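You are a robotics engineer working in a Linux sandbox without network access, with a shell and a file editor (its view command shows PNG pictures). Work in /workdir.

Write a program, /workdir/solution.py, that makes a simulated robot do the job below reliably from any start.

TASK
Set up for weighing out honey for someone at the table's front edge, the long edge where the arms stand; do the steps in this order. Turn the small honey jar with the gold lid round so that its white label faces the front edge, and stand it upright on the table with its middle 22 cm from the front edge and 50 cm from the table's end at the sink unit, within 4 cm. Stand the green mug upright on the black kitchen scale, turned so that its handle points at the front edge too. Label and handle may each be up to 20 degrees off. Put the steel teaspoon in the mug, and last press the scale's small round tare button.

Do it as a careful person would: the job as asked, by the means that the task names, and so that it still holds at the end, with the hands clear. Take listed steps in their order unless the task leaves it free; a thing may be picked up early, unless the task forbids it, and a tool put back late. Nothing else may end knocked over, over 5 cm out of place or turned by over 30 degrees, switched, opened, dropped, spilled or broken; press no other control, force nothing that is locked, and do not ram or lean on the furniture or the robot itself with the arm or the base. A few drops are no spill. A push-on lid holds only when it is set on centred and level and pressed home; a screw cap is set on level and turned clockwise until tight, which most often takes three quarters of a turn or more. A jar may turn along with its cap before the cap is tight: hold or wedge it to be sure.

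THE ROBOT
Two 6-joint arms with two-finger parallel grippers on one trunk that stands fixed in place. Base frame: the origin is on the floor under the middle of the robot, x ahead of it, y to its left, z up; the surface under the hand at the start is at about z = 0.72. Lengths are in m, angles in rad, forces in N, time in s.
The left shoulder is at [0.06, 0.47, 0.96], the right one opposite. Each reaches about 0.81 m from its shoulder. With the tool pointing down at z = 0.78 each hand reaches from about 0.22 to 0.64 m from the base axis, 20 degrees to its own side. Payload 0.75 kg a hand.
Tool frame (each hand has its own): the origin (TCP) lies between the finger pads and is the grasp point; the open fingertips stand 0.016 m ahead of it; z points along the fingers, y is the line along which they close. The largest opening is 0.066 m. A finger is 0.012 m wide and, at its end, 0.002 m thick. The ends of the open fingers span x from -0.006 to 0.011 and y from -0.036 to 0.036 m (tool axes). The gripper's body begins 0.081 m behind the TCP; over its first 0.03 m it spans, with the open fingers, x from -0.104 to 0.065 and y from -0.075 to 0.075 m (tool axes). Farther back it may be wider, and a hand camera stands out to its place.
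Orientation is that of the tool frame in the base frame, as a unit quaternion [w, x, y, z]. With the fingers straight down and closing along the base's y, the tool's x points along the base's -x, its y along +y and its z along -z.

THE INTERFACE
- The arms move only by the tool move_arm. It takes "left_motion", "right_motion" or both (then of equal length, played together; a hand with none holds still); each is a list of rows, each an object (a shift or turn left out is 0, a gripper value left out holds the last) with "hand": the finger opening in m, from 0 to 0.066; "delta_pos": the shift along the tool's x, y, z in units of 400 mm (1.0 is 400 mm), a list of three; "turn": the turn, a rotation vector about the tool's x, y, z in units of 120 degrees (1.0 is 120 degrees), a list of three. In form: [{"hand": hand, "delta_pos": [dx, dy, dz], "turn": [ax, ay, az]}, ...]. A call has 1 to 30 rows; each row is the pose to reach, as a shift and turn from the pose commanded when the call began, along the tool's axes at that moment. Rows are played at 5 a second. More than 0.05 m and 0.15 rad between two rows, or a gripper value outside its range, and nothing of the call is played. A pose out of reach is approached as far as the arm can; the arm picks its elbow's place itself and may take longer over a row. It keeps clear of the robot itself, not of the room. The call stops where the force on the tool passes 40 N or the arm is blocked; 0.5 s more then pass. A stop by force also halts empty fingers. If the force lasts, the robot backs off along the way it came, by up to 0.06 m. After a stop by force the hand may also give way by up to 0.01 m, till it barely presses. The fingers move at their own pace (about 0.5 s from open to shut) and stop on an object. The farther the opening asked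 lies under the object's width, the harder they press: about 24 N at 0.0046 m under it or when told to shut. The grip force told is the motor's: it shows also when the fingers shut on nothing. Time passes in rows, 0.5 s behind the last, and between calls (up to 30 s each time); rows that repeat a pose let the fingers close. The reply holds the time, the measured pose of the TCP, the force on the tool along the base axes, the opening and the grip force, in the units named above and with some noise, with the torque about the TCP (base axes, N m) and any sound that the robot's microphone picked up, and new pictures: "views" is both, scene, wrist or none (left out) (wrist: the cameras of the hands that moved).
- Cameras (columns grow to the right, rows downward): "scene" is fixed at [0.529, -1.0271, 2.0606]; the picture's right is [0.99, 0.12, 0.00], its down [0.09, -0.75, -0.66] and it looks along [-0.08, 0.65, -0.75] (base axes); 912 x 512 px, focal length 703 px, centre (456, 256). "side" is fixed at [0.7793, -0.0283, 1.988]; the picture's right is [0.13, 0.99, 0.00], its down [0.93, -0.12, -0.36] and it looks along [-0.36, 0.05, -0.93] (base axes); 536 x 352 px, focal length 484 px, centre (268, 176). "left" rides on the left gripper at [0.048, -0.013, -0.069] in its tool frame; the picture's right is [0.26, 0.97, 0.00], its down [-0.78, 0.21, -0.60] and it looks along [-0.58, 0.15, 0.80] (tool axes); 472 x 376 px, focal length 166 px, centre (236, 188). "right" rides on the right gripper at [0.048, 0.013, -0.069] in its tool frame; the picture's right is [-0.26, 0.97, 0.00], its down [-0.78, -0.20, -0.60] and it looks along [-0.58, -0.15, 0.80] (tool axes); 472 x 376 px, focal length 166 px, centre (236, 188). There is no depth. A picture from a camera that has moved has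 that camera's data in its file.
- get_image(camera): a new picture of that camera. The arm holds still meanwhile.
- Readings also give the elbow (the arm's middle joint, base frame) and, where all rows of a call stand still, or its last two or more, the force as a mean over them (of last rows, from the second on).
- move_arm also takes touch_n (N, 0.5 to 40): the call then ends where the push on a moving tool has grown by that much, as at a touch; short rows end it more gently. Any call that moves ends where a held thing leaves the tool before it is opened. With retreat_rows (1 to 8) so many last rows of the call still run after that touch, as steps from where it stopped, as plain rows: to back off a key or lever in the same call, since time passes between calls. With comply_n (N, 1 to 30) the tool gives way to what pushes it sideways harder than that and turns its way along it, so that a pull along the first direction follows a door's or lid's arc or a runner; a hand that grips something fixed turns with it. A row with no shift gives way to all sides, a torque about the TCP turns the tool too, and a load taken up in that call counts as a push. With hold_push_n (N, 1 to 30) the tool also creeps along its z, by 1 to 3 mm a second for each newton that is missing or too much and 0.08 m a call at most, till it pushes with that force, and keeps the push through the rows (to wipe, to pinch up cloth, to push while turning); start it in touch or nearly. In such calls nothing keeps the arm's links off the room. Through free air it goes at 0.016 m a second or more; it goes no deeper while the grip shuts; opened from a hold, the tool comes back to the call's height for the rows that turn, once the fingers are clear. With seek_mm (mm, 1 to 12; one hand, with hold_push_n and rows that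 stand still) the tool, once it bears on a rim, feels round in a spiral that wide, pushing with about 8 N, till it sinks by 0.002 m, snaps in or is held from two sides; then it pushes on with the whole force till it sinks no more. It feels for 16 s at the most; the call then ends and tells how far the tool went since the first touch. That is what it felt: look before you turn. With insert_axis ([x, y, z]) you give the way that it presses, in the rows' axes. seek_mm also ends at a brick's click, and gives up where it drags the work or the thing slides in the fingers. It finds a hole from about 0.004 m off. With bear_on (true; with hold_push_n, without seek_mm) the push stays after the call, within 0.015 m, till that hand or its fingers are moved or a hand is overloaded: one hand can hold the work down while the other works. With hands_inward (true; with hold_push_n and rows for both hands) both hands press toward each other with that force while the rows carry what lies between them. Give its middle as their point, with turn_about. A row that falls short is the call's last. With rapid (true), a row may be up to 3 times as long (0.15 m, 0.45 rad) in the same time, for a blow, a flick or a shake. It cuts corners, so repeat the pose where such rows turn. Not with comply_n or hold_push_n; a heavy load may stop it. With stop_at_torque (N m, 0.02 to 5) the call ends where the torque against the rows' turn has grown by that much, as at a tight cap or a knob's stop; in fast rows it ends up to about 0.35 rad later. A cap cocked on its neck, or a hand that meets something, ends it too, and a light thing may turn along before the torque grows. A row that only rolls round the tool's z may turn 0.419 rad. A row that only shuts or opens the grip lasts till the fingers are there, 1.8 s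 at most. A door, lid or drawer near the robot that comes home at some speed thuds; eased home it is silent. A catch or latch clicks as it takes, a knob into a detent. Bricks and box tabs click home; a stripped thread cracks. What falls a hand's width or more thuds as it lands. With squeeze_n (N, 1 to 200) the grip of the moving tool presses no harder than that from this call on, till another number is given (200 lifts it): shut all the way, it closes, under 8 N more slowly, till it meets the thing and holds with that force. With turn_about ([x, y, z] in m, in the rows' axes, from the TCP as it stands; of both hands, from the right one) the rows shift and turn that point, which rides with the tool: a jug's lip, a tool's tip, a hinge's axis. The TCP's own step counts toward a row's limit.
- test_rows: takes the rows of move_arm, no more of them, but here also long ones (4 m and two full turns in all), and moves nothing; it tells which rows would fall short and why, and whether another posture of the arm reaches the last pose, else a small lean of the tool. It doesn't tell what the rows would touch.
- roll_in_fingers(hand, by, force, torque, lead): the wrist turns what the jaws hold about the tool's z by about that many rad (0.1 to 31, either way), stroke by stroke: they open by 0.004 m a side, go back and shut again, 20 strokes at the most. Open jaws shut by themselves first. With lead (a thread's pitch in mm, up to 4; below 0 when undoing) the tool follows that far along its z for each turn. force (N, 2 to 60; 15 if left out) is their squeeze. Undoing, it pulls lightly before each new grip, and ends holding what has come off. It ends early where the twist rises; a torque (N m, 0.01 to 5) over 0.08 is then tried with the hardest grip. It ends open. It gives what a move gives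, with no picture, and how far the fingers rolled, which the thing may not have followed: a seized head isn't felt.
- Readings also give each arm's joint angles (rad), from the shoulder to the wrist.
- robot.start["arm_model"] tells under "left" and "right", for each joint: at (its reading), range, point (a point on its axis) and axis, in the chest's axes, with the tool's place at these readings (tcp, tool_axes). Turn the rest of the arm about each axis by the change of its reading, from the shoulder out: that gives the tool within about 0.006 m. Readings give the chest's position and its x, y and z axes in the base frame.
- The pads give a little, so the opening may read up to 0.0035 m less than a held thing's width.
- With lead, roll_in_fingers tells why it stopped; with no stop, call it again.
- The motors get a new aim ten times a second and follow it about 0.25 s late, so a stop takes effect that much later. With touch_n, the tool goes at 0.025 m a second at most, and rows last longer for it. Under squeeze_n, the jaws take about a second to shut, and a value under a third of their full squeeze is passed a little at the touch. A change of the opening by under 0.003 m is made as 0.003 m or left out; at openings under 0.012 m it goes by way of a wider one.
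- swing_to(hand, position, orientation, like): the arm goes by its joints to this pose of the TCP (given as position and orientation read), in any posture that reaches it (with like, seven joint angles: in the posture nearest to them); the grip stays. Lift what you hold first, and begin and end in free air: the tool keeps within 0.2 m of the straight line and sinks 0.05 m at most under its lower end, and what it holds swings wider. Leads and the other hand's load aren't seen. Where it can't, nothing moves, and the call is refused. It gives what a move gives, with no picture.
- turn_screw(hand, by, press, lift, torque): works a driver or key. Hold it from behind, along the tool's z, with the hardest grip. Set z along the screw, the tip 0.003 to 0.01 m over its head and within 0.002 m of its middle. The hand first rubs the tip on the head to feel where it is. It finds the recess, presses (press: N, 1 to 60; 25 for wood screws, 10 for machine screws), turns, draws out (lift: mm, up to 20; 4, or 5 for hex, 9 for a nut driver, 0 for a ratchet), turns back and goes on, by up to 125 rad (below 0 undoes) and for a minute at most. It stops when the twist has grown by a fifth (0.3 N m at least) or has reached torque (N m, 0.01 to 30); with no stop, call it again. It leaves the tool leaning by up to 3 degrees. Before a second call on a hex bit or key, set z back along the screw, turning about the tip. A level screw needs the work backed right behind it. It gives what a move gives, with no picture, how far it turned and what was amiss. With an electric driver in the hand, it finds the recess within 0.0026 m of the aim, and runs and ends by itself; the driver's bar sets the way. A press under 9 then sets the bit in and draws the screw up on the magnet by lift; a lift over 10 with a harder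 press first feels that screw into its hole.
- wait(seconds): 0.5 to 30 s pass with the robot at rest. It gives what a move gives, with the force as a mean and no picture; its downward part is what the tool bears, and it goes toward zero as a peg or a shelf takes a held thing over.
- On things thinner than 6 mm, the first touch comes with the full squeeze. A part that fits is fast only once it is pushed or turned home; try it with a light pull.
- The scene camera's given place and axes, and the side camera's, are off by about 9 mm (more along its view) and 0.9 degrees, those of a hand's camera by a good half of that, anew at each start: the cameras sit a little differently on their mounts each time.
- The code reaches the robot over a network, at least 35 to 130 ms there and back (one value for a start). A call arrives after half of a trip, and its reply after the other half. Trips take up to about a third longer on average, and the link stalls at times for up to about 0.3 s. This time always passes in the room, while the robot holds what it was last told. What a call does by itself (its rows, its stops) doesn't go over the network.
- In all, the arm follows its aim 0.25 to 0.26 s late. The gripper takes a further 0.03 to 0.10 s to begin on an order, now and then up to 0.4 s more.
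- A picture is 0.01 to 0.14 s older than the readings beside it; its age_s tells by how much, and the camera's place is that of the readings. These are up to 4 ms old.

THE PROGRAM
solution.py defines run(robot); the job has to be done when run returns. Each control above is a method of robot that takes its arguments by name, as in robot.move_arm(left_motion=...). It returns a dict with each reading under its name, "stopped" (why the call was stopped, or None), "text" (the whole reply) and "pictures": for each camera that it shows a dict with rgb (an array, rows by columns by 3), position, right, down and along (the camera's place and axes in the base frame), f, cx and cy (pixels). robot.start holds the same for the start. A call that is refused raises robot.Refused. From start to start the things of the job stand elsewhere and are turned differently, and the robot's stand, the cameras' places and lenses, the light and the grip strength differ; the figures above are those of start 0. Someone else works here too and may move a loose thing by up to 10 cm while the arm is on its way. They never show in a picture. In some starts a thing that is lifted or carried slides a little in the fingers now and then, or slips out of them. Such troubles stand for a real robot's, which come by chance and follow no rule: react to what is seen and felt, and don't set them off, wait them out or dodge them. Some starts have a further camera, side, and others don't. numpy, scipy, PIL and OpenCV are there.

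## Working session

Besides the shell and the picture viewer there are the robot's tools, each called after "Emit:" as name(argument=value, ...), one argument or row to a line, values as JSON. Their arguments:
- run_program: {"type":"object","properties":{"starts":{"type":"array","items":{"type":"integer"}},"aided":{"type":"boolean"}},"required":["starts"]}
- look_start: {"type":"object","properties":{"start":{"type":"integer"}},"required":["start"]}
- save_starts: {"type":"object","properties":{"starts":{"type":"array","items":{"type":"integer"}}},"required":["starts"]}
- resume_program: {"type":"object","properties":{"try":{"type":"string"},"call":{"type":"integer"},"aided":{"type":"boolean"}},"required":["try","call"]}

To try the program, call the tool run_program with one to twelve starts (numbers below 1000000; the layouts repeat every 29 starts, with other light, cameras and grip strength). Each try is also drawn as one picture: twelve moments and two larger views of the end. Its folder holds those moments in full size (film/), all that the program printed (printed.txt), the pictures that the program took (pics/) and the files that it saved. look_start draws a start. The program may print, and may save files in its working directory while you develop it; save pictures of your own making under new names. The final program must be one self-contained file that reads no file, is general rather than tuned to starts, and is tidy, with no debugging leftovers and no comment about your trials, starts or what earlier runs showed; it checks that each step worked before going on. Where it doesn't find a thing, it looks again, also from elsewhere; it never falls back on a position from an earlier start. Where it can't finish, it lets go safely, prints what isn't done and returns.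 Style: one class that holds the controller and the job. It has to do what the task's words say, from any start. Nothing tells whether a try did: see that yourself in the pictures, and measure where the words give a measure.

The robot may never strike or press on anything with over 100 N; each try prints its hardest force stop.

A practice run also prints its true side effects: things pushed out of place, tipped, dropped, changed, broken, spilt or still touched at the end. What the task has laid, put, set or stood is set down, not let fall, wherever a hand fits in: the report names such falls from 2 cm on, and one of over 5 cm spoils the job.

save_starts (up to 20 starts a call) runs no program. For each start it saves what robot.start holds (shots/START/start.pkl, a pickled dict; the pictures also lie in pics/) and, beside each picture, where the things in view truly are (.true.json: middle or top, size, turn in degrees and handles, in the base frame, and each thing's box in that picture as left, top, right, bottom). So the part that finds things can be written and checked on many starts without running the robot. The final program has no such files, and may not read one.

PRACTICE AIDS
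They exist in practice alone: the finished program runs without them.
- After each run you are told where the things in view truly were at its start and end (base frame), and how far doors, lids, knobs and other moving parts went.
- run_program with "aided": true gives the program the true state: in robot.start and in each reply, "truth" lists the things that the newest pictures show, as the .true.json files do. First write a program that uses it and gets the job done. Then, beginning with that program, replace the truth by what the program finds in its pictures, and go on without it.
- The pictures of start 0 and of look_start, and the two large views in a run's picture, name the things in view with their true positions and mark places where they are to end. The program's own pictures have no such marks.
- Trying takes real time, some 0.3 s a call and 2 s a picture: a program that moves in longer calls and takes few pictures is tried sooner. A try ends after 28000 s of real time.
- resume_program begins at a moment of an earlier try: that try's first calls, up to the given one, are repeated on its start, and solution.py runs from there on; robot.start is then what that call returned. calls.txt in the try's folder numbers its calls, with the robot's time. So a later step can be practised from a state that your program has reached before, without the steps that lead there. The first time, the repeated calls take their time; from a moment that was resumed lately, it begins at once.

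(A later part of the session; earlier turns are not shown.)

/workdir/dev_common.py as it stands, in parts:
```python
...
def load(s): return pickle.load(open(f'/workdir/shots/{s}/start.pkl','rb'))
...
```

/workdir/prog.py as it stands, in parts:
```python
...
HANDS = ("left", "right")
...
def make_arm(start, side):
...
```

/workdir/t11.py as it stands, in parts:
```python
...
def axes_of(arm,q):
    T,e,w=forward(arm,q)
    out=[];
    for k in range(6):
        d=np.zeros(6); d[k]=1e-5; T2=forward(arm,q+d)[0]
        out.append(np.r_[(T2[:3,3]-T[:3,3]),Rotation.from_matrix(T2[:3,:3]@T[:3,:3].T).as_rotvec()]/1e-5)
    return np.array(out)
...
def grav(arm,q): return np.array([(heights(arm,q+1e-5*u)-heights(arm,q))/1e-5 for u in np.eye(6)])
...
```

```bash
cd /workdir && cat src/c_views.py src/d_find.py
```

```text
# ---------------------------------------------------------------- pictures

def blur(image, sigma):
    return cv2.GaussianBlur(image, (0, 0), sigma)


def project(view, points, camera=None):
    """Pixels (column, row) of points; far outside the picture for points behind the camera."""
    camera = view.pose if camera is None else camera
    seen = (points - camera[:3, 3]) @ camera[:3, :3]
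    return np.where(seen[..., 2:] > 1e-3, view.centre + view.f * seen[..., :2] / np.maximum(seen[..., 2:], 1e-3), -1e4)


def sample(image, pixels):
    """Values of a picture between its pixels; 0 outside."""
    if image.ndim == 3:
        return np.stack([sample(image[..., k], pixels) for k in range(image.shape[2])], -1)
    return map_coordinates(image, [pixels[..., 1], pixels[..., 0]], order=1, mode="constant")


def level_grid(corner, shape, step, height):
    rows, columns = np.mgrid[:shape[0], :shape[1]]
    return np.stack([corner[0] + rows * step, corner[1] + columns * step, np.full(shape, height)], -1)


def remap(image, pixels):
    return cv2.remap(image, np.clip(pixels, -1e4, 1e4).astype(np.float32), None, cv2.INTER_LINEAR)


def camera_pose(view, error):
    """A camera's true pose. For a hand, error holds joint offsets, a shift of the arm and one of the mount."""
    if view.arm is None:
        return view.mount @ nudge(error)
    return shifted(forward(view.arm, view.joints + error[:6])[0], error[6:9]) @ view.mount @ nudge(error[9:])


def lens(view):
    """A hand camera's pose in the axes of the fingers."""
    return pose(origin=-view.arm.fingers) @ view.mount @ nudge(view.arm.error[9:])


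def clear_of_fingers(view):
    clear = np.ones(view.rgb.shape[:2], np.uint8)
    if view.arm is not None:
        for hull in on_fingers(FINGER_HULL, view.opening):
            cv2.fillConvexPoly(clear, cv2.convexHull(np.int32(project(view, hull, lens(view)).round())), 0)
    return cv2.erode(clear, np.ones((5, 5), np.uint8), borderValue=0).astype(np.float32)


def wood_colour(views):
    """The table's colour in one camera: the commonest one among the yellowish points of its top."""
    points = level_grid((0.25, -0.25), (50, 70), 0.01, TABLE).reshape(-1, 3)
    colours = np.vstack([sample(view.rgb, project(view, points))[sample(view.clear, project(view, points)) > 0.5]
                         for view in views])
    yellow = colours[:, :2].min(1) - colours[:, 2]
    return np.median(colours[yellow > 0.5 * np.percentile(yellow, 90)], 0)


def add_colours(view, wood):
    """Colour measures that are 0 on the wood, whatever the camera's cast: light, blue and green."""
    colour = np.log((blur(view.rgb, 0.6) / wood + 0.06) / 1.06)
    view.light = colour.mean(2)
    view.blue = colour[..., 2] - colour[..., :2].mean(2)
    view.green = colour[..., 1] - colour[..., 0]
    view.wood = np.float32((np.abs(blur(view.blue, 1) + 0.05) < 0.25) & (np.abs(blur(view.green, 1)) < 0.12)
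                           & (view.light > -1.0))
    view.layers = np.dstack([view.light, view.blue, view.green, view.clear])


def strongest_edges(image, pixels, normals, reach):
    """Along each normal, the place where the picture rises most steeply, and by how much."""
    steps = np.arange(-reach - 1, reach + 1.01, 0.2)
    profile = sample(image, pixels[:, None] + steps[:, None] * normals[:, None])
    rise = profile[:, 10:] - profile[:, :-10]
    return pixels + steps[5:-5][rise.argmax(1)][:, None] * normals, rise.max(1)


# ---------------------------------------------------------------- calibration

def find_fingers(views):
    """Points on the fingers' outline, where one hand's pictures show them, and the outline's normals."""
    view = views[0]
    image = blur(np.percentile([each.rgb.mean(2) for each in views], 85, axis=0).astype(np.float32), 0.7)
    points, along = [], []
    for side, edge in zip((1, -1), on_fingers(FINGER_EDGE, view.opening)):
        for a, b, shares in zip(edge, edge[1:], (np.linspace(0, 0.9, 12), np.linspace(0.25, 0.75, 5),
                                                 np.linspace(0.1, 1, 14))):
            points += [a + share * (b - a) for share in shares]
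            along += [side * (b - a)] * len(shares)
    points, camera = np.array(points), lens(view)
    tangents = project(view, points + 0.01 * np.array(along), camera) - project(view, points, camera)
    normals = tangents[:, ::-1] * [1, -1] / length(tangents)[:, None]
    shifts = np.array(list(product(np.linspace(-0.012, 0.012, 17), np.linspace(-0.012, 0.012, 17),
                                   np.linspace(-0.022, 0.022, 23)))) @ camera[:3, :3].T
    pixels = project(view, points + shifts[:, None], camera)
    contrast = np.minimum(sample(image, pixels + 2 * normals) - sample(image, pixels - 2 * normals), 60)
    edges, rise = strongest_edges(image, pixels[contrast.sum(1).argmax()], normals, 4)
    return points[rise > 15], edges[rise > 15], normals[rise > 15]


def finger_misfit(view, outline, error, shift=0.0):
    points, edges, normals = outline
    return ((project(view, points + shift, view.mount @ nudge(error[9:])) - edges) * normals).sum(1)


def table_texture(view, step, only_wood):
    """The table top as this view shows it from above, without slow changes of light, and where that is valid."""
    grid = level_grid((0.15, -0.6), (int(0.85 / step), int(1.25 / step)), step, TABLE)
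    pixels, offset = project(view, grid), grid - view.pose[:3, 3]
    usable = view.clear * cv2.erode(view.wood, np.ones((3, 3), np.uint8)) if only_wood else view.clear
    valid = np.float32((remap(usable, pixels) > 0.95) & (length(offset) ** 2 / -offset[..., 2] / view.f < 0.012))
    image = remap(view.light if only_wood else view.light - view.blue, pixels) * valid
    fine, coarse = (blur(image, sigma) / (blur(valid, sigma) + 1e-6) for sigma in (1.1, 4))
    limit = 0.06 if only_wood else 0.15
    return Record(grid=grid, valid=valid, image=np.clip(fine - coarse, -limit, limit) * valid)


def match_textures(first, second, step, search, half=14):
    """Patches of one texture found in the other: both places on the table, and a 2 x 2 weight."""
    shared = cv2.blur(first.valid * second.valid, (2 * half + 1,) * 2) > 0.85
    wide, matches = half + search, []
    for i, j in product(*(range(wide, size - wide, 18 if step < 0.002 else 9) for size in shared.shape)):
        if not shared[i, j]:
            continue
        score = cv2.matchTemplate(second.image[i - wide:i + wide + 1, j - wide:j + wide + 1],
                                  first.image[i - half:i + half + 1, j - half:j + half + 1], cv2.TM_CCORR_NORMED)
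        peak = np.array(np.unravel_index(score.argmax(), score.shape))
        if score.max() < 0.55 or peak.min() == 0 or peak.max() == 2 * search:
            continue
        c = score[peak[0] - 1:peak[0] + 2, peak[1] - 1:peak[1] + 2]
        cross = (c[2, 0] + c[0, 2] - c[0, 0] - c[2, 2]) / 4
        curve = np.array([[2 * c[1, 1] - c[0, 1] - c[2, 1], cross], [cross, 2 * c[1, 1] - c[1, 0] - c[1, 2]]])
        sharpness, directions = np.linalg.eigh(curve)
        if sharpness[0] < 0.003:
            continue
        rest = np.linalg.solve(curve, [(c[2, 1] - c[0, 1]) / 2, (c[1, 2] - c[1, 0]) / 2])
        if np.abs(rest).max() < 1:
            weight = (directions * np.sqrt(sharpness / (1.02 - c[1, 1]))).T * 2 / step
            matches.append((first.grid[i, j], first.grid[i, j] + step * np.append(peak - search + rest, 0), weight))
    return matches


def on_table(cameras, rays):
    """Where rays, given in their cameras' axes, meet the table top."""
    rays = np.einsum("nij,nj->ni", cameras[:, :3, :3], rays)
    return cameras[:, :2, 3] + rays[:, :2] * ((TABLE - cameras[:, 2, 3]) / rays[:, 2])[:, None]


def adjust_cameras(views, errors, outlines, step, search, only_wood):
    """Change the cameras' errors till the views agree about the table. Gives each camera's count of good matches."""
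    textures = [table_texture(view, step, only_wood) for view in views]
    pairs, rays, weights = [], [], []
    for pair in combinations(range(len(views)), 2):
        for *places, weight in match_textures(textures[pair[0]], textures[pair[1]], step, search):
            pairs.append(pair)
            rays.append([(place - views[k].pose[:3, 3]) @ views[k].pose[:3, :3] for k, place in zip(pair, places)])
            weights.append(weight)
    if not pairs:
        return dict.fromkeys(errors, 0)
    pairs, rays, weights = np.array(pairs), np.array(rays), np.array(weights)
    mount = [0.6 * DEG] * 3 + [0.004, 0.004, 0.009]
    spread = np.concatenate([[0.3 * DEG] * 3 + [3 * DEG] * 3 + [0.007] * 3 + mount if name in HANDS
                             else 1.7 * np.array(mount) for name in errors])
    cuts = np.cumsum([len(error) for error in errors.values()])[:-1]
    sample_view = {view.name: view for view in views}

    def misfit(numbers):
        trial = dict(zip(errors, np.split(numbers * spread, cuts)))
        cameras = np.array([camera_pose(view, trial[view.name]) for view in views])
        apart = on_table(cameras[pairs[:, 0]], rays[:, 0]) - on_table(cameras[pairs[:, 1]], rays[:, 1])
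        fingers = [finger_misfit(sample_view[name], outline, trial[name]) for name, outline in outlines.items()]
        return np.concatenate([np.einsum("nij,nj->ni", weights, apart).ravel(), *fingers])

    numbers = np.concatenate(list(errors.values())) / spread
    for tolerance in np.geomspace(search, 1, 8):
        rest = misfit(numbers)
        slopes = np.array([misfit(numbers + 1e-4 * unit) - rest for unit in np.eye(len(numbers))]) / 1e-4
        trust = 0.1 / (1 + (rest / tolerance) ** 2) ** 2
        trust[2 * len(pairs):] *= 10
        numbers -= np.linalg.solve((slopes * trust) @ slopes.T + np.eye(len(numbers)), (slopes * trust) @ rest + numbers)
    for error, new in zip(errors.values(), np.split(numbers * spread, cuts)):
        error[:] = new
    good = pairs[length(misfit(numbers)[:2 * len(pairs)].reshape(-1, 2)) < 1]
    return {name: sum(views[k].name == name for k in good.ravel()) for name in errors}


# ---------------------------------------------------------------- finding things
# A shape is a table of probes. Each says: in this colour measure, this point of the thing stands out
# against these two others, for a camera on the side of this normal. `gap` sets how far apart they lie.
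# Each function gives the probes that hold however the thing is turned, and then all of them.

def probes(points, first, second, normals, measure):
    return np.stack(np.broadcast_arrays(points, first, second, normals, measure), -2).reshape(-1, 5, 3)


def edge(points, across, normals, measure):
    return probes(points - across, points + across, points + 1.5 * across, normals, measure)


def ridge(points, across, normals, measure):
    return probes(points, points + across, points - across, normals, measure)


def circle(count):
    return heading(np.linspace(0, 2 * np.pi, count, endpoint=False))


def outline(points, out, low, high, gap, measure):
    """The silhouette of an upright prism: its far upper and its near lower edge."""
    return np.vstack([edge(points + high * UP, gap * out, -out, measure),
                      edge(points + low * UP, gap * (out - UP), out, measure)])


def table_shape(gap):
    """From the corner of the front edge and the end at the sink unit."""
    along = np.linspace(0.02, 0.6, 12)[:, None]
    return (probes(0.02 * (X + Y), 0.02 * (Y - X), 0.02 * (X - Y), UP, -2 * BLUE),
            np.vstack([edge(1.4 * along * Y, -gap * X, UP, -3 * BLUE), edge(along * X, -gap * Y, UP, -3 * BLUE)]))


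def panel_shape(gap):
    """The scale's display and button, from the scale's middle."""
    sides = np.array([[x, y, 0] for x in (-1, 1) for y in (-0.8, 0, 0.8)] + [[x, y, 0] for x in (-0.5, 0.5) for y in (-1, 1)])
    button = edge(BUTTON + 0.003 * circle(4), (0.003 + gap) * circle(4), UP, 2 * LIGHT)
    return button, np.vstack([button, edge(DISPLAY + sides * DISPLAY_HALF, gap * np.trunc(sides), UP, 2 * LIGHT)])


def scale_shape(gap):
    sides = np.array([point for share in (-0.7, 0, 0.7) for sign in (-1, 1) for point in ([sign, share, 0], [share, sign, 0])])
    return (probes(0.065 * circle(12), 0.145 * circle(12), 0.15 * circle(12), UP, BLUE - LIGHT),
            np.vstack([outline(sides * SCALE_HALF, np.trunc(sides), 0.006, SCALE_TOP, gap, BLUE - LIGHT), panel_shape(gap)[1]]))


def kettle_shape(gap):
    lid = edge(0.062 * circle(16) + 0.2 * UP, (0.01 + gap) * circle(16), UP, BLUE - LIGHT)
    return lid, None


def kettle_base_shape(gap):
    return outline(0.085 * circle(16), circle(16), 0.004, 0.018, gap, BLUE - LIGHT), None


def jar_shape(gap):
    out = circle(32)
    return np.vstack([outline(0.029 * out, out, 0.086, 0.0965, gap, GREEN - 2 * BLUE),
                      probes(0.033 * out + 0.071 * UP, 0.097 * UP, 0.04 * out, out, -3 * GREEN)[::2]]), None


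def mug_shape(gap):
    out = circle(16)
    rim = 0.037 * out + MUG_HEIGHT * UP
    body = [edge(rim, max(gap, 0.003) * out, -out, 2 * BLUE - GREEN),
            probes(0.039 * out + 0.06 * UP, MUG_HEIGHT * UP, -0.015 * out + MUG_HEIGHT * UP, out, 3 * GREEN)]
    if gap < 0.003:
        body += [ridge(rim, 0.003 * out, UP, 3 * LIGHT)] * 2
    else:
        body += [edge(rim, gap * (out - UP), out, -3 * GREEN)]
    return np.vstack(body), np.vstack(body + [ridge(MUG_HANDLE, (0.008 + gap) * Y, X + 0.7 * UP, 3 * GREEN)] * 2)


def spoon_shape(gap):
    """From the middle of the bowl, with the handle toward -x."""
    out = circle(10)
    bowl = 0.01 * UP
    return (ridge(bowl, 0.027 * circle(8)[:4], UP, 2 * BLUE),
            np.vstack([ridge(SPOON_HANDLE, (0.005 + gap) * Y, UP, 3 * BLUE), edge(SPOON_HANDLE[0] - 0.005 * X, -2 * gap * X, UP, 3 * BLUE),
                       edge(bowl + out * [0.021, 0.0135, 0], 1.5 * gap * out, UP, 3 * BLUE)[out[:, 0] > -0.9]]))


# The shape of each thing, and the step of the search for it.
SHAPES = {"table": (table_shape, 0.012), "scale": (scale_shape, 0.012), "panel": (panel_shape, 0.004),
          "kettle": (kettle_shape, 0.012), "kettle base": (kettle_base_shape, 0.012),
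          "jar": (jar_shape, 0.007), "mug": (mug_shape, 0.008), "spoon": (spoon_shape, 0.005)}


def likeness(views, shape, frames):
    """How well the views show the shape at each pose (at most 1), and how much of it they could see."""
    points = np.float32(np.insert(shape[:, :3].reshape(-1, 3), 3, 1, axis=1))
    normals, measures = np.float32(shape[:, 3]), np.float32(shape[:, 4])
    total, seen = np.zeros((2, len(frames)))
    for view in views:
        lens_matrix = np.array([[view.f, 0, view.centre[0]], [0, view.f, view.centre[1]], [0, 0, 1]])
        eye = np.float32(np.einsum("ni,nij->nj", view.pose[:3, 3] - frames[:, :3, 3], frames[:, :3, :3]))
        matrices = np.float32(lens_matrix @ np.linalg.inv(view.pose)[:3] @ frames)
        for part in np.array_split(np.arange(len(frames)), len(frames) // 1000 + 1):
            u, v, depth = np.moveaxis(matrices[part], 1, 0) @ points.T
            depth = np.maximum(depth, 1e-4)
            values = cv2.remap(view.layers, u / depth, v / depth, cv2.INTER_LINEAR).reshape(len(part), -1, 3, 4)
            level = sum(values[..., k] * measures[:, k, None] for k in range(3))
            distance = length(eye[part])[:, None]
            facing = (eye[part] @ normals.T - (normals * points[::3, :3]).sum(1)) / distance
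            weight = (values[..., 0, 3] * values[..., 1, 3] * values[..., 2, 3] * np.clip(4 * facing, 0, 1)
                      * np.minimum(view.f / distance / 600, 1) ** 2)
            total[part] += (weight * np.tanh(level[..., 0] - np.maximum(level[..., 1], level[..., 2]))).mean(1)
            seen[part] += weight.mean(1)
    return total / (seen + 0.05 * len(views) ** 0.5), seen


def standing(places):
    """Upright poses from rows of x, y, z and yaw."""
    return pose(about(2, places[..., 3]), places[..., :3])


def spread(*ranges):
    """All combinations of the values, as rows."""
    return np.stack(np.meshgrid(*ranges, indexing="ij"), -1).reshape(-1, len(ranges))


def locate(views, name, near, span, floor):
    """Search the views for a thing within span of a place. floor gives the height on which it would stand."""
    make_shape, gap = SHAPES[name]
    core, whole = make_shape(gap)
    size = length(whole[:, 0, :2]).max() if whole is not None else np.inf
    places = spread(*(middle + np.arange(-half, half + gap, gap) for middle, half in zip(near, span)), [0], [0])
    places[:, 2] = floor(places)
    places = places[np.argsort(-likeness(views, core, standing(places))[0])[:150]]
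    if whole is not None:
        places = (places[:, None] + spread([0], [0], [0], np.arange(-np.pi, np.pi, 1.3 * gap / size))).reshape(-1, 4)
        places = places[np.argsort(-likeness(views, whole, standing(places))[0])]
    place, five = places[0], np.linspace(-1, 1, 5)
    for gap in np.geomspace(gap, 0.0012, 4).tolist() + [0.0012]:
        core, whole = make_shape(gap)
        places = place + spread(five, five, [0], five / size if whole is not None else [0]) * gap * 0.7
        scores, seen = likeness(views, core if whole is None else whole, standing(places))
        place = places[scores.argmax()]
    core, whole = make_shape(0.004)
    scores, seen = likeness(views, core if whole is None else whole, standing(place[None]))
    return Record(place=place, score=scores[0], seen=seen[0])


def label_direction(views, place):
    """Where the middle of the jar's label faces, and how wide the range is that the views leave for it."""
    out = circle(120)
    wall = place[:3] + JAR_RADIUS * out + np.array([0.03, 0.04, 0.05])[:, None, None] * UP
    white, seen = np.zeros((2, len(out)))
    for view in views:
        eye = view.pose[:3, 3] - wall
        values = remap(view.layers, project(view, wall))
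        weight = (values[..., 3] * np.clip(3 * (eye * out).sum(-1) / length(eye) - 0.7, 0, 1)
                  * np.minimum(view.f / length(eye) / 600, 1) ** 2)
        white += (weight * np.tanh(5 * (values[..., :3] @ (BLUE + GREEN + 0.3 * LIGHT) - 0.25))).mean(0)
        seen += weight.mean(0)
    fit = np.where(out @ out.T > np.cos(LABEL_HALF), 1, -1) @ (white / (seen + 0.1))
    good = out[fit > fit.max() - 2]
    return bearing(good.sum(0)), len(good) * 2 * np.pi / len(out)
```

```bash
cd /workdir && cat src/e_plan.py devrun.py dev_replay.py t9.py t11.py exp5.py
```

```text
# ---------------------------------------------------------------- room to move, and ways to grip

def prism(middle, top, half=(0, 0), radius=0.0, wall=None):
    """An upright block with rounded corners, or with a wall only, in its thing's axes."""
    return Record(middle=np.array(middle), top=top, half=np.array(half), radius=radius, wall=wall)


SOLIDS = {"table": [prism((0, 0), 0, (3, 3)), prism((0.5, -0.51), 0.185, (0.365, 0.5))],  # with the sink unit
          "robot": [prism((0, 0), 0.84, (0.18, 0.6))],
          "kettle": [prism((0, 0), 0.23, radius=0.15)],
          "kettle base": [prism((0, 0), 0.025, radius=0.088)],
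          "scale": [prism((0, 0), SCALE_TOP, SCALE_HALF[:2] - 0.02, 0.02)],
          "jar": [prism((0, 0), JAR_HEIGHT, radius=JAR_RADIUS)],
          "mug": [prism((0, 0), MUG_HEIGHT, radius=0.0365, wall=0.003), prism((0.058, 0), 0.092, (0.012, 0), 0.008)],
          "spoon": [prism((0, 0), 0.014, (0.007, 0), 0.014), prism((-0.065, 0), 0.014, (0.047, 0), 0.005)],
          "spoon in mug": [prism((0, 0), 0.145, radius=0.06)]}


def body_points(name):
    """Points on the outside of a thing that is carried."""
    if name == "spoon":
        return np.vstack([SPOON_HANDLE, circle(6) * [0.021, 0.0135, 0], SPOON_TIP])
    wall = np.vstack([(MUG_RADIUS if name == "mug" else JAR_RADIUS) * circle(12) + z * UP for z in (0, 0.06)])
    return np.vstack([wall, MUG_HANDLE]) if name == "mug" else wall


def distance_to(solids, place, points):
    """From points to a thing's solids; below 0 inside."""
    local = (points - place[:3]) @ about(2, place[3])
    distances = []
    for solid in solids:
        beyond = np.abs(local[..., :2] - solid.middle) - solid.half
        aside = length(np.maximum(beyond, 0)) + np.minimum(beyond.max(-1), 0) - solid.radius
        aside = aside if solid.wall is None else np.abs(aside) - solid.wall
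        above = local[..., 2] - solid.top
        distances.append(np.hypot(np.maximum(aside, 0), np.maximum(above, 0)) + np.minimum(np.maximum(aside, above), 0))
    return np.min(distances, 0)


def room(places, arm, joints, opening, touching=(), load=None):
    """The least distance from the arm and its load to the things. The fingers may touch the things named."""
    tool = true_pose(arm, joints)
    _, elbow, wrist = forward(arm, joints)
    corners = np.array([(x, y, z) for z, *box in FINGER_SLICES for x in box[:2] for y in box[2:]])
    fingers = carry(tool, np.vstack(on_fingers(corners, opening)))
    forearm = wrist[..., None, :] + np.linspace(0.2, 1, 5)[:, None] * (elbow - wrist)[..., None, :]
    balls, radii = np.concatenate([carry(tool, BODY[:, :3]), forearm], -2), np.append(BODY[:, 3], [0.04] * 5)
    least = np.full(joints.shape[:-1], np.inf)
    for name, place in places.items():
        if load and name == load.name:
            continue
        least = np.minimum(least, (distance_to(SOLIDS[name], place, balls) - radii).min(-1))
        finger_solids = SOLIDS[name][1:] if name == "table" and name in touching else SOLIDS[name] * (name not in touching)
        if finger_solids:
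            least = np.minimum(least, distance_to(finger_solids, place, fingers).min(-1))
        if load:
            held = carry(tool @ np.linalg.inv(load.grip), body_points(load.name))
            least = np.minimum(least, distance_to(SOLIDS[name], place, held).min(-1))
    return least


def ahead(distance):
    """A step along the fingers."""
    return pose(origin=distance * UP)


def grips(name):
    """Tool poses in a thing's axes (across the lid, astride the mug's wall, on the spoon's handle) and their costs."""
    yaws = np.arange(-180, 180, 15) * DEG
    if name == "jar":
        yaw, tilt = spread(yaws, np.array([-12, 0, 12, 24, 35]) * DEG).T
        return tool_pose(0.091 * UP, yaw, tilt) @ ahead(0.006), 0.5 * np.abs(tilt - 12 * DEG)
    if name == "mug":
        wall, side, tilt = spread(yaws[np.abs(yaws) > 50 * DEG], [-np.pi / 2, np.pi / 2], np.array([-12, 0, 12, 24]) * DEG).T
        return tool_pose(0.0365 * heading(wall) + 0.083 * UP, wall + side, tilt) @ ahead(0.013), 0.8 * np.abs(tilt)
    yaw, tilt = np.array([[180, -28], [180, -15], [180, 0], [0, 28], [0, 15], [0, 0]]).T * DEG
    tips = SPOON_GRIP * X + 0.0052 * np.abs(np.sin(tilt))[:, None] * UP
    return tool_pose(tips, yaw, tilt), np.array([0, 0.1, 0.2, 0.3, 0.35, 0.4])


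def spoon_in_mug(mug):
    """Poses of the spoon with its tip on the mug's floor, leaning in any direction, and their costs."""
    yaw, lean = spread(np.arange(-180, 180, 15) * DEG, np.array([18, 8, -12]) * DEG).T
    axes = about(2, yaw) @ about(1, np.pi / 2 - lean)
    tips = mug[:3] + 0.045 * np.tan(lean)[:, None] * heading(yaw) + MUG_FLOOR * UP
    return pose(axes, tips - axes @ SPOON_TIP), 0.5 * np.abs(lean - 18 * DEG)


def raised(arm, joints, angle):
    """The joints with the shoulder turned up and the tool turned as before."""
    tool, _, wrist = forward(arm, joints)
    return inverse(arm, shifted(tool, forward(arm, joints - angle * np.eye(6)[1])[2] - wrist))


def joint_path(corners, pace=0.085):
    """Straight from corner to corner in the joints."""
    legs = [a + eased(int(length((b - a) * [2.5, 2.5, 1.5, 1, 1, 1]) / pace) + 2)[:, None] * (b - a)
            for a, b in zip(corners, corners[1:]) if length(b - a) > 1e-3]
    return np.vstack(legs + [corners[-1]])


def straight(start, end, step=0.012):
    """Tool poses on the straight way between two."""
    turn = rotation_vector(np.linalg.inv(start) @ end)
    share = eased(int(max(length(end[:3, 3] - start[:3, 3]) / step, length(turn) / 0.06)) + 1)[:, None]
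    return pose(start[:3, :3] @ Rotation.from_rotvec(share * turn).as_matrix(),
                start[:3, 3] + share * (end[:3, 3] - start[:3, 3]))


def upright_way(start, end):
    """Poses of a thing that is carried from one place to another and turned on the way."""
    count = int(max(length((end - start)[:3]) / 0.016, abs(end[3] - start[3]) / 0.085)) + 2
    return standing(start + eased(count)[:, None] * (end - start))


def playable(arm, path):
    return slack(arm, path).min() > 0 and np.abs(np.diff(path, axis=0)).max(initial=0) < 0.3


import pickle, traceback
def run(robot):
    np.set_printoptions(precision=1,suppress=True,linewidth=170)
    job=HoneySetup(robot); log=[]; lag=[]; out=[]; stack=[]
    def say(*a): out.append('%6.1f %s'%(job.reading['time'],'  '*len(stack))+' '.join(str(x) for x in a))
    class Spy:
        start=robot.start; Refused=robot.Refused; n=0
        def move_arm(s,**k):
            s.n+=1; r=robot.move_arm(**k)
            if r['stopped']: say('STOP',r['stopped'])
            for line in r['text'].split('\n'):
                if 'sound' in line or 'heard' in line: say('SOUND',line)
            return r
        def swing_to(s,**k): s.n+=1; return robot.swing_to(**k)
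        def wait(s,**k): s.n+=1; return robot.wait(**k)
        def get_image(s,camera):
            s.n+=1; r=robot.get_image(camera=camera); rd={k:v for k,v in job.reading.items() if k!='pictures'}
            if 'truth' in r: rd['truth']=r['truth']
            rd['stack']=list(stack); rd['places']={k:v.copy() for k,v in job.places.items()}
            log.append((camera,rd,r['pictures'][camera])); say('pic',len(log)-1,camera); return r
    job.robot=Spy()
    def show(x):
        if isinstance(x,Record):
            if hasattr(x,'side'): return x.side
            if hasattr(x,'grip'):
                g=x.grip; return '<%s %s tilt %.0f yaw %.0f end %s merit %.2f>'%(x.name,x.arm.side,np.degrees(np.arcsin(g[2,0]*-1)),np.degrees(bearing(-g[:3,0])),np.append(x.end[:3,3]*1e3,bearing(x.end[:3,0])/DEG),x.merit)
            if hasattr(x,'score'): return '%s score %.2f seen %.2f doubt %.0f'%(x.place*[1e3,1e3,1e3,1/DEG],x.score,x.seen,getattr(x,'doubt',0)/DEG)
            return ''
        if isinstance(x,(str,bool,float,np.bool_)) or x is None: return str(x)
        return ''
    def wrapm(name):
        f=getattr(job,name)
        def g(*a,**k):
            head=name+' '+' '.join(show(x) for x in a); deep=name not in ('spot','line','lower','set_opening','plan','calibrate','travel')
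            if deep: say(head,'call',job.robot.n); stack.append(head)
            n0=job.robot.n
            try: r=f(*a,**k)
            except Trouble as e: say('TROUBLE in',name,e); raise
            finally:
                if deep: stack.pop()
            if name=='line': say(head,'miss',job.miss(a[0],a[1])*1e3,'calls',job.robot.n-n0,'w %.1f'%(job.width(a[0])*1e3))
            elif name=='lower': say(head,r,'tips',carry(job.tool(a[0]),[TIP])[0]*1e3,'F',job.reading[a[0].side+'_force'],'calls',job.robot.n-n0)
            elif name=='set_opening': say(head,'w %.1f'%(job.width(a[0])*1e3),'f',job.reading[a[0].side+'_finger_force'])
            elif name=='travel': say(head,'calls',job.robot.n-n0,'w %.1f'%(job.width(a[0])*1e3))
            elif not deep or r is not None and name!='survey': say(head,'->',show(r))
            return r
        setattr(job,name,g)
    for n in 'spot line lower set_opening plan calibrate travel find take set_down insert let_go put press_tare survey see_spoon_in_mug shows_zero in_hand recover'.split():
        if hasattr(job,n): wrapm(n)
    f=job.follow
    def follow(arm,path):
        j0=job.joints(arm); f(arm,path); lag.append((arm.side,j0,path,arm.command.copy(),job.joints(arm),list(stack)))
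    job.follow=follow
    try: job.do()
    except Exception: out.append(traceback.format_exc()); print(traceback.format_exc()[-300:])
    finally:
        pickle.dump(dict(start=robot.start,log=log,lag=lag),open('log.pkl','wb'))
        pickle.dump(dict(errors=job.errors,fingers={s:a.fingers for s,a in job.arms.items()},wood=job.wood),open('cal.pkl','wb'))
        open('trace.txt','w').write('\n'.join(out)+'\n')
import pickle, numpy as np, cv2, time, importlib, glob, os
import prog
from prog import *
from dev_common import grid
def logload(run): return pickle.load(open(f'/workdir/runs/{run}/log.pkl','rb'))
def truths(L):
    d={}
    for t in L['start'].get('truth',[]): d[t['name']]=t
    for c,r,p in L['log']:
        for t in r.get('truth',[]): d.setdefault(t['name'],t)
    return d
def replay(L,upto=None):
    class R:
        start=L['start']
        def get_image(s,camera): return {'pictures':{camera:s.pic}}
    rb=R(); job=HoneySetup(rb); job.relax=lambda arm:None; job.views=[]
    for c,r,p in L['log'][:upto]:
        rb.pic=p; job.reading=r; job.views.append(job.snap(c)); job.views[-1].info=r
    return job
def mark(img,view,X,k=1,col=(255,0,255),r=1):
    for u,v in project(view,np.atleast_2d(X)):
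        if abs(u)<3000 and abs(v)<3000: cv2.circle(img,(int(round((u+.5)*k-.5)),int(round((v+.5)*k-.5))),r,col,-1)
def ready(run):
    L=logload(run); job=replay(L); c=pickle.load(open(f'/workdir/runs/{run}/cal.pkl','rb'))
    for n in job.errors: job.errors[n][:]=c['errors'][n]
    for s,a in job.arms.items(): a.fingers=c['fingers'][s]
    job.wood=c['wood']
    for v in job.views: job.prepare(v)
    return job,truths(L)
RUNS=sorted(os.path.basename(os.path.dirname(p)) for p in glob.glob('/workdir/runs/00[67]_*/cal.pkl'))
np.set_printoptions(precision=3,suppress=True,linewidth=160)
from dev_common import mugc
def true_places(T):
    d={}
    t=T['pale worktable top']['top']; d['table']=[t[0]-.373,t[1]-.731,TABLE,0]
    c=np.array(T['kitchen scale']['centre']); d['scale']=d['panel']=[c[0],c[1],TABLE,np.radians(T['kitchen scale']['yaw']+90)]
    d['kettle']=[t[0]+.031,t[1]+.199,TABLE,0]; d['kettle base']=[t[0]+.102,t[1]-.14,TABLE,0]
    j=T['honey jar']; d['jar']=[*j['centre'][:2],j['centre'][2]-.048,np.radians(j['yaw']-90)]
    d['mug']=[*mugc(T)[:2],T['mug']['centre'][2]-.047,np.radians(T['mug']['yaw'])]
    s=T['teaspoon']; a=np.radians(s['yaw']); d['spoon']=[*(np.array(s['centre'])+.048*heading(a))[:2],s['centre'][2]-.007,a]
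    return {k:np.array(v,float) for k,v in d.items()}
from dev_replay import *
from dev_common import truth, load
import sys
np.set_printoptions(precision=0,suppress=True,linewidth=170)
def desc(x):
    g=x.grip; return '%s t%.0f m%.2f'%(x.arm.side[0],np.degrees(np.arcsin(-g[2,0])),x.merit)
for s in (map(int,sys.argv[1:]) if sys.argv[1:] else range(29)):
    T=truth(s)
    try: P=true_places(T)
    except KeyError as e: print(s,'missing',e); continue
    class R: start=load(s)
    job=HoneySetup(R()); job.places.update({k:v for k,v in P.items() if k!='panel'}); t0=time.time(); txt=''
    for name in ('jar','mug','spoon'):
        txt+=' | '+name+': '
        for k in range(3):
            if job.in_place(name): break
            try: m=job.plan(name)
            except Trouble as e: txt+='FAIL'; break
            txt+=desc(m)
            if m.into_mug: txt+=' tool tilt %.0f'%np.degrees(np.arccos(-(m.end@m.grip)[2,2])); break
            txt+=' lift %.0f'%(1e3*job.carry_way(m.arm,name,m.grip,m.end)[0])
            job.places[name]=np.append(m.end[:3,3],bearing(m.end[:3,0])); txt+=str((job.places[name]-job.goal(name))[:2]*1e3)+' '
    print(s,txt,'%.0fs'%(time.time()-t0))
from dev_replay import *
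import sys
np.set_printoptions(precision=2,suppress=True,linewidth=190)
def axes_of(arm,q):
    T,e,w=forward(arm,q)
    out=[];
    for k in range(6):
        d=np.zeros(6); d[k]=1e-5; T2=forward(arm,q+d)[0]
        out.append(np.r_[(T2[:3,3]-T[:3,3]),Rotation.from_matrix(T2[:3,:3]@T[:3,:3].T).as_rotvec()]/1e-5)
    return np.array(out)
def heights(arm,q):
    T,e,w=forward(arm,q); return np.array([e[2],w[2],T[2,3],T[2,0]])
def grav(arm,q): return np.array([(heights(arm,q+1e-5*u)-heights(arm,q))/1e-5 for u in np.eye(6)])
if __name__=='__main__':
  for run in sys.argv[1:]:
    L=pickle.load(open(f'runs/{run}/dyn.pkl','rb'))
    for side in HANDS:
        arm=make_arm(L['start'],side); D=[d for d in L['D'] if d[0]==side and not d[7] and not d[1]]
        lag=np.array([d[3]-d[4] for d in D]); mv=np.array([d[4]-d[2] for d in D])
        tau=np.array([axes_of(arm,d[4])@np.r_[d[5],d[6]] for d in D]); G=np.array([grav(arm,d[4]) for d in D])
        print(run,side,len(D))
        for k in range(6):
            A=np.c_[lag[:,k],G[:,k]]; x=np.linalg.lstsq(A,-tau[:,k],rcond=1e-6)[0]
            ok=np.abs(mv[:,k])>.008; s=np.sign(mv[ok,k]); tg=-(G[:,k]@x[1:])
            B=np.c_[s,s*np.abs(tg[ok])]; y=np.linalg.lstsq(B,-tau[ok,k],rcond=1e-6)[0]
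            print('  q',k+1,'kp %.1f'%x[0],'g',x[1:],'res %.3f'%np.std(A@x+tau[:,k]),'| f0, mu',y,'res %.2f'%np.std(B@y+tau[ok,k]),'tg range',tg.min().round(2),tg.max().round(2))

import pickle
def run(robot):
    job=HoneySetup(robot); D=[]; rng=np.random.default_rng(1)
    job.find_all()
    def probe(arm,base,load,moves):
        for d in moves:
            d=np.array(d,float); j0=job.joints(arm)
            guess=friction(arm,j0,np.sign(d)); guess[1]-=load*(0.035 if d[1]<0 else 0.012); guess[2]-=load*0.01
            try: job.send(arm,list(np.linspace(arm.command,j0+d+guess,5)[1:])); stop=False
            except Trouble: stop=True
            r=job.reading
            D.append((arm.side,load,j0,arm.command.copy(),job.joints(arm),np.array(r[arm.side+'_force']),np.array(r[arm.side+'_ft_torque']),stop))
            if stop: job.anchor(arm)
    M=[[.03,-.04,-.04,.03,.04,.03],[-.03,.04,.04,-.03,-.04,-.03],[.03,-.04,.04,.03,-.04,.03],[-.03,.04,-.04,-.03,.04,-.03]]
    for arm in job.arms.values():
        for r,yaw,tilt in [(.3,0,0),(.42,0,0),(.52,0,0),(.56,.5,0),(.6,0,.5),(.68,0,.6),(.68,0,1.0),(.45,1.5,.5),(.42,0,-.4)]:
            b=-1.0*arm.sign
            q=joints_for(arm,tool_pose(arm.shoulder*[1,1,0]+r*heading(b)+.9*UP,b+yaw,tilt))
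            try: job.travel(arm,q); probe(arm,q,0,M)
            except Trouble as e: print('skip',r,yaw,tilt,str(e)[:60])
    arm=job.arms['left']; p=job.places['jar']; b=bearing(p[:3]-arm.shoulder)
    grip=tool_pose(0.091*UP,b-p[3],50*DEG)@ahead(.006)
    try:
        m=Record(name='jar',arm=arm,grip=grip); job.take(m)
        probe(arm,None,1,[[0,-.05,-.03,0,.05,0]]+M)
        for back in (.05,.05,.05,.05):
            T=shifted(job.tool(arm),-back*heading(b)); T[2,3]=.86
            try: job.line(arm,T)
            except Trouble as e: print('stop',back); job.anchor(arm)
            probe(arm,None,1,M)
    finally: pickle.dump(dict(start=robot.start,D=D),open('dyn.pkl','wb'))
    job.lower(arm,.08,.004); job.set_opening(arm,OPEN)
```

View /workdir/start0/pics/000_scene.png

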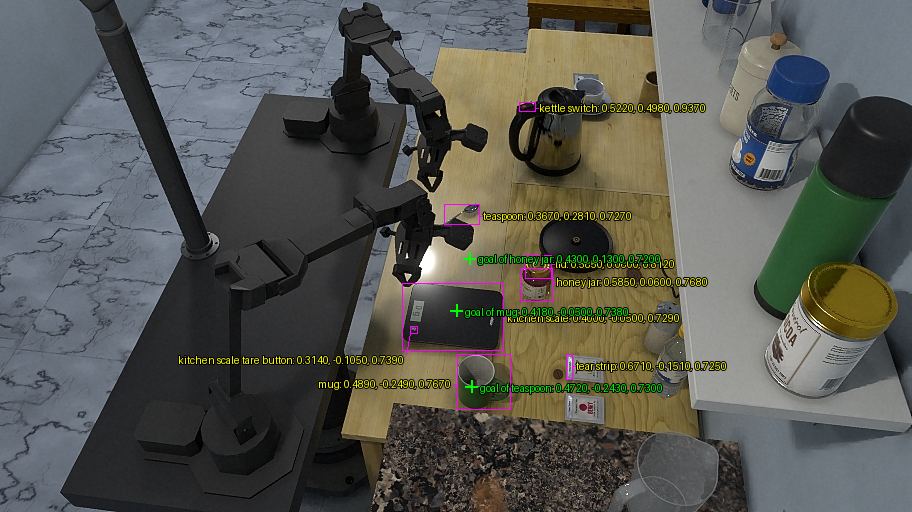

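```bash
cd /workdir && cat > t12.py <<'EOF'
from t11 import *
rows=[]
for run in ['009_start0','009_start9','009_start14']:
    L=pickle.load(open(f'runs/{run}/dyn.pkl','rb'))
    for side in HANDS:
        arm=make_arm(L['start'],side); D=[d for d in L['D'] if d[0]==side and not d[7] and not d[1]]
        lag=np.array([d[3]-d[4] for d in D]); F=np.array([d[5] for d in D]); Tq=np.array([d[6] for d in D])
        J=np.array([axes_of(arm,d[4]) for d in D]) # J^T (6 joints x 6 wrench)
        G=np.array([grav(arm,d[4]) for d in D])
        for nm,inv in [('full',np.linalg.inv(J))]+[('damp%g'%l,np.linalg.solve(np.swapaxes(J,1,2)@J+l*np.eye(6),np.swapaxes(J,1,2))) for l in (1e-4,1e-3,1e-2)]+[('pos',np.concatenate([np.linalg.pinv(J[:,:,:3]),np.zeros((len(J),3,6))],1))]:
            A=np.concatenate([-inv[:,:3,:]*lag[:,None,:],-inv[:,:3,:]@G],2).reshape(-1,10)
            x=np.linalg.lstsq(A,F.ravel(),rcond=None)[0]
            At=np.concatenate([-inv[:,3:,:]*lag[:,None,:],-inv[:,3:,:]@G],2).reshape(-1,10)
            print(run,side,nm,len(D),x,'res %.2f of %.2f'%(np.std(A@x-F.ravel()),F.std()),'torque res %.2f of %.2f'%(np.std(At@x-Tq.ravel()),Tq.std()))
EOF
python3 t12.py
```

```text
009_start0 left full 32 [   131.02    100.73    187.28    -55.82   -157.86    -25.98     -9.46  86719.09 -86720.7  -76171.43] res 6.15 of 11.23 torque res 27686.01 of 0.24
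009_start0 left damp0.0001 32 [   143.47    104.33    174.19    -93.48    -34.12    -30.97     -2.03 -25407.28  25402.93  -3251.89] res 5.71 of 11.23 torque res 1767.66 of 0.24
009_start0 left damp0.001 32 [  140.83   120.3    187.77  -102.88   -24.54   -28.16    -3.6  -2682.52  2677.95  -334.24] res 5.73 of 11.23 torque res 183.14 of 0.24
009_start0 left damp0.01 32 [ 160.48  185.51  288.16  -97.22   56.49  -33.42   -7.7  -327.88  321.84  -38.7 ] res 6.50 of 11.23 torque res 21.28 of 0.24
009_start0 left pos 32 [118.42 177.56 916.78  15.62 660.83   0.     4.62  -3.83  -3.89   1.23] res 7.27 of 11.23 torque res 0.24 of 0.24
009_start0 right full 32 [    204.2       80.51     201.51     150.92    -193.35     -62.03       1.91 -939220.52  939216.75  110896.7 ] res 5.01 of 10.72 torque res 52859.46 of 0.24
009_start0 right damp0.0001 32 [   190.54     81.4     222.07     47.29   -233.86    -65.62      8.54  14819.46 -14826.43  -3264.95] res 4.71 of 10.72 torque res 1531.88 of 0.24
009_start0 right damp0.001 32 [  188.      90.25   240.87    37.67  -208.94   -61.84     8.39  1469.33 -1476.59  -322.25] res 4.44 of 10.72 torque res 150.85 of 0.24
009_start0 right damp0.01 32 [195.76 149.03 390.28  20.26 -50.02 -60.55   7.75  70.77 -80.01 -20.11] res 3.92 of 10.72 torque res 9.43 of 0.24
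009_start0 right pos 32 [149.42 166.55 829.72  41.48 381.76  -0.    17.91  -5.92  -6.64   0.85] res 4.77 of 10.72 torque res 0.24 of 0.24
009_start9 left full 32 [    269.74     128.93      76.49      51.46    -135.26    -132.6       -8.07  480162.43 -480163.57 -191277.06] res 6.40 of 10.46 torque res 68641.89 of 0.20
009_start9 left damp0.0001 32 [   278.45    128.6      86.12     83.8    -155.74   -139.37    -12.7   10251.48 -10250.47   2111.22] res 6.32 of 10.46 torque res 983.14 of 0.20
009_start9 left damp0.001 32 [  274.36   135.65    95.15    89.54  -133.    -135.64   -13.13  1212.7  -1211.81   218.44] res 6.28 of 10.46 torque res 105.19 of 0.20
009_start9 left damp0.01 32 [ 276.96  182.2   202.68  134.64    9.   -131.3   -13.52  318.36 -319.12   27.65] res 6.05 of 10.46 torque res 17.79 of 0.20
009_start9 left pos 32 [ 188.06  179.29  544.71 -103.78  347.84    0.      0.12    9.85  -15.65    1.07] res 6.80 of 10.46 torque res 0.20 of 0.20
009_start9 right full 32 [    146.25      89.58     155.19      70.65    -360.8      -91.29       2.14  538410.64 -538413.23 -180669.94] res 7.63 of 10.87 torque res 89848.56 of 0.20
009_start9 right damp0.0001 32 [  127.33    89.41   166.8    193.57  -389.1    -77.62    -4.15  3854.55 -3854.29  3054.52] res 7.55 of 10.87 torque res 1653.11 of 0.20
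009_start9 right damp0.001 32 [ 116.87   98.54  167.68  180.07 -357.53  -68.29   -4.86  409.53 -409.51  287.82] res 7.62 of 10.87 torque res 156.19 of 0.20
009_start9 right damp0.01 32 [  50.49  151.21  208.61   31.97 -139.09   -5.54   -3.94   92.43  -95.9     3.47] res 7.72 of 10.87 torque res 4.62 of 0.20
009_start9 right pos 32 [ -2.66 198.56 823.03 247.27 896.04  -0.    26.69  -5.28 -13.27   0.46] res 6.47 of 10.87 torque res 0.20 of 0.20
009_start14 left full 32 [     40.27      79.62     100.77     178.71    -125.98      20.44      -7.51 -625449.78  625449.3    -7548.54] res 6.18 of 9.53 torque res 24836.28 of 0.20
009_start14 left damp0.0001 32 [    53.29     80.98    112.96    -32.81   -131.95     27.17      3.06  10373.31 -10378.67  -5368.19] res 5.80 of 9.53 torque res 1911.61 of 0.20
009_start14 left damp0.001 32 [  66.74   92.92  117.16  -56.33 -106.34   18.29    2.02  952.97 -958.52 -566.33] res 5.68 of 9.53 torque res 202.04 of 0.20
009_start14 left damp0.01 32 [164.51 158.55 192.65 -87.59  13.03 -47.52  -1.3   33.89 -41.36 -71.58] res 5.26 of 9.53 torque res 25.81 of 0.20
009_start14 left pos 32 [131.41 156.02 666.51  89.18 583.8   -0.    21.18  -5.2   -9.47  -0.62] res 5.58 of 9.53 torque res 0.20 of 0.20
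009_start14 right full 32 [    142.63      82.91     110.35      -6.91     -52.03    -127.        -0.42  324323.14 -324325.09  -31833.57] res 5.54 of 9.97 torque res 17027.27 of 0.22
009_start14 right damp0.0001 32 [   109.43     82.64    104.45     20.81     11.59    -84.98     -6.62 -23769.76  23770.68   3625.57] res 5.06 of 9.97 torque res 1799.62 of 0.22
009_start14 right damp0.001 32 [  107.4     91.89   117.42    25.38    18.82   -81.17    -7.39 -2524.42  2525.24   395.75] res 4.96 of 9.97 torque res 195.56 of 0.22
009_start14 right damp0.01 32 [  96.91  141.84  231.91   25.12   95.68  -58.95   -7.48 -350.9   349.45   49.41] res 4.85 of 9.97 torque res 24.20 of 0.22
009_start14 right pos 32 [ 92.26 121.11 485.2  109.61  63.79   0.     4.99 -10.84   5.47   1.29] res 5.88 of 9.97 torque res 0.22 of 0.22
```

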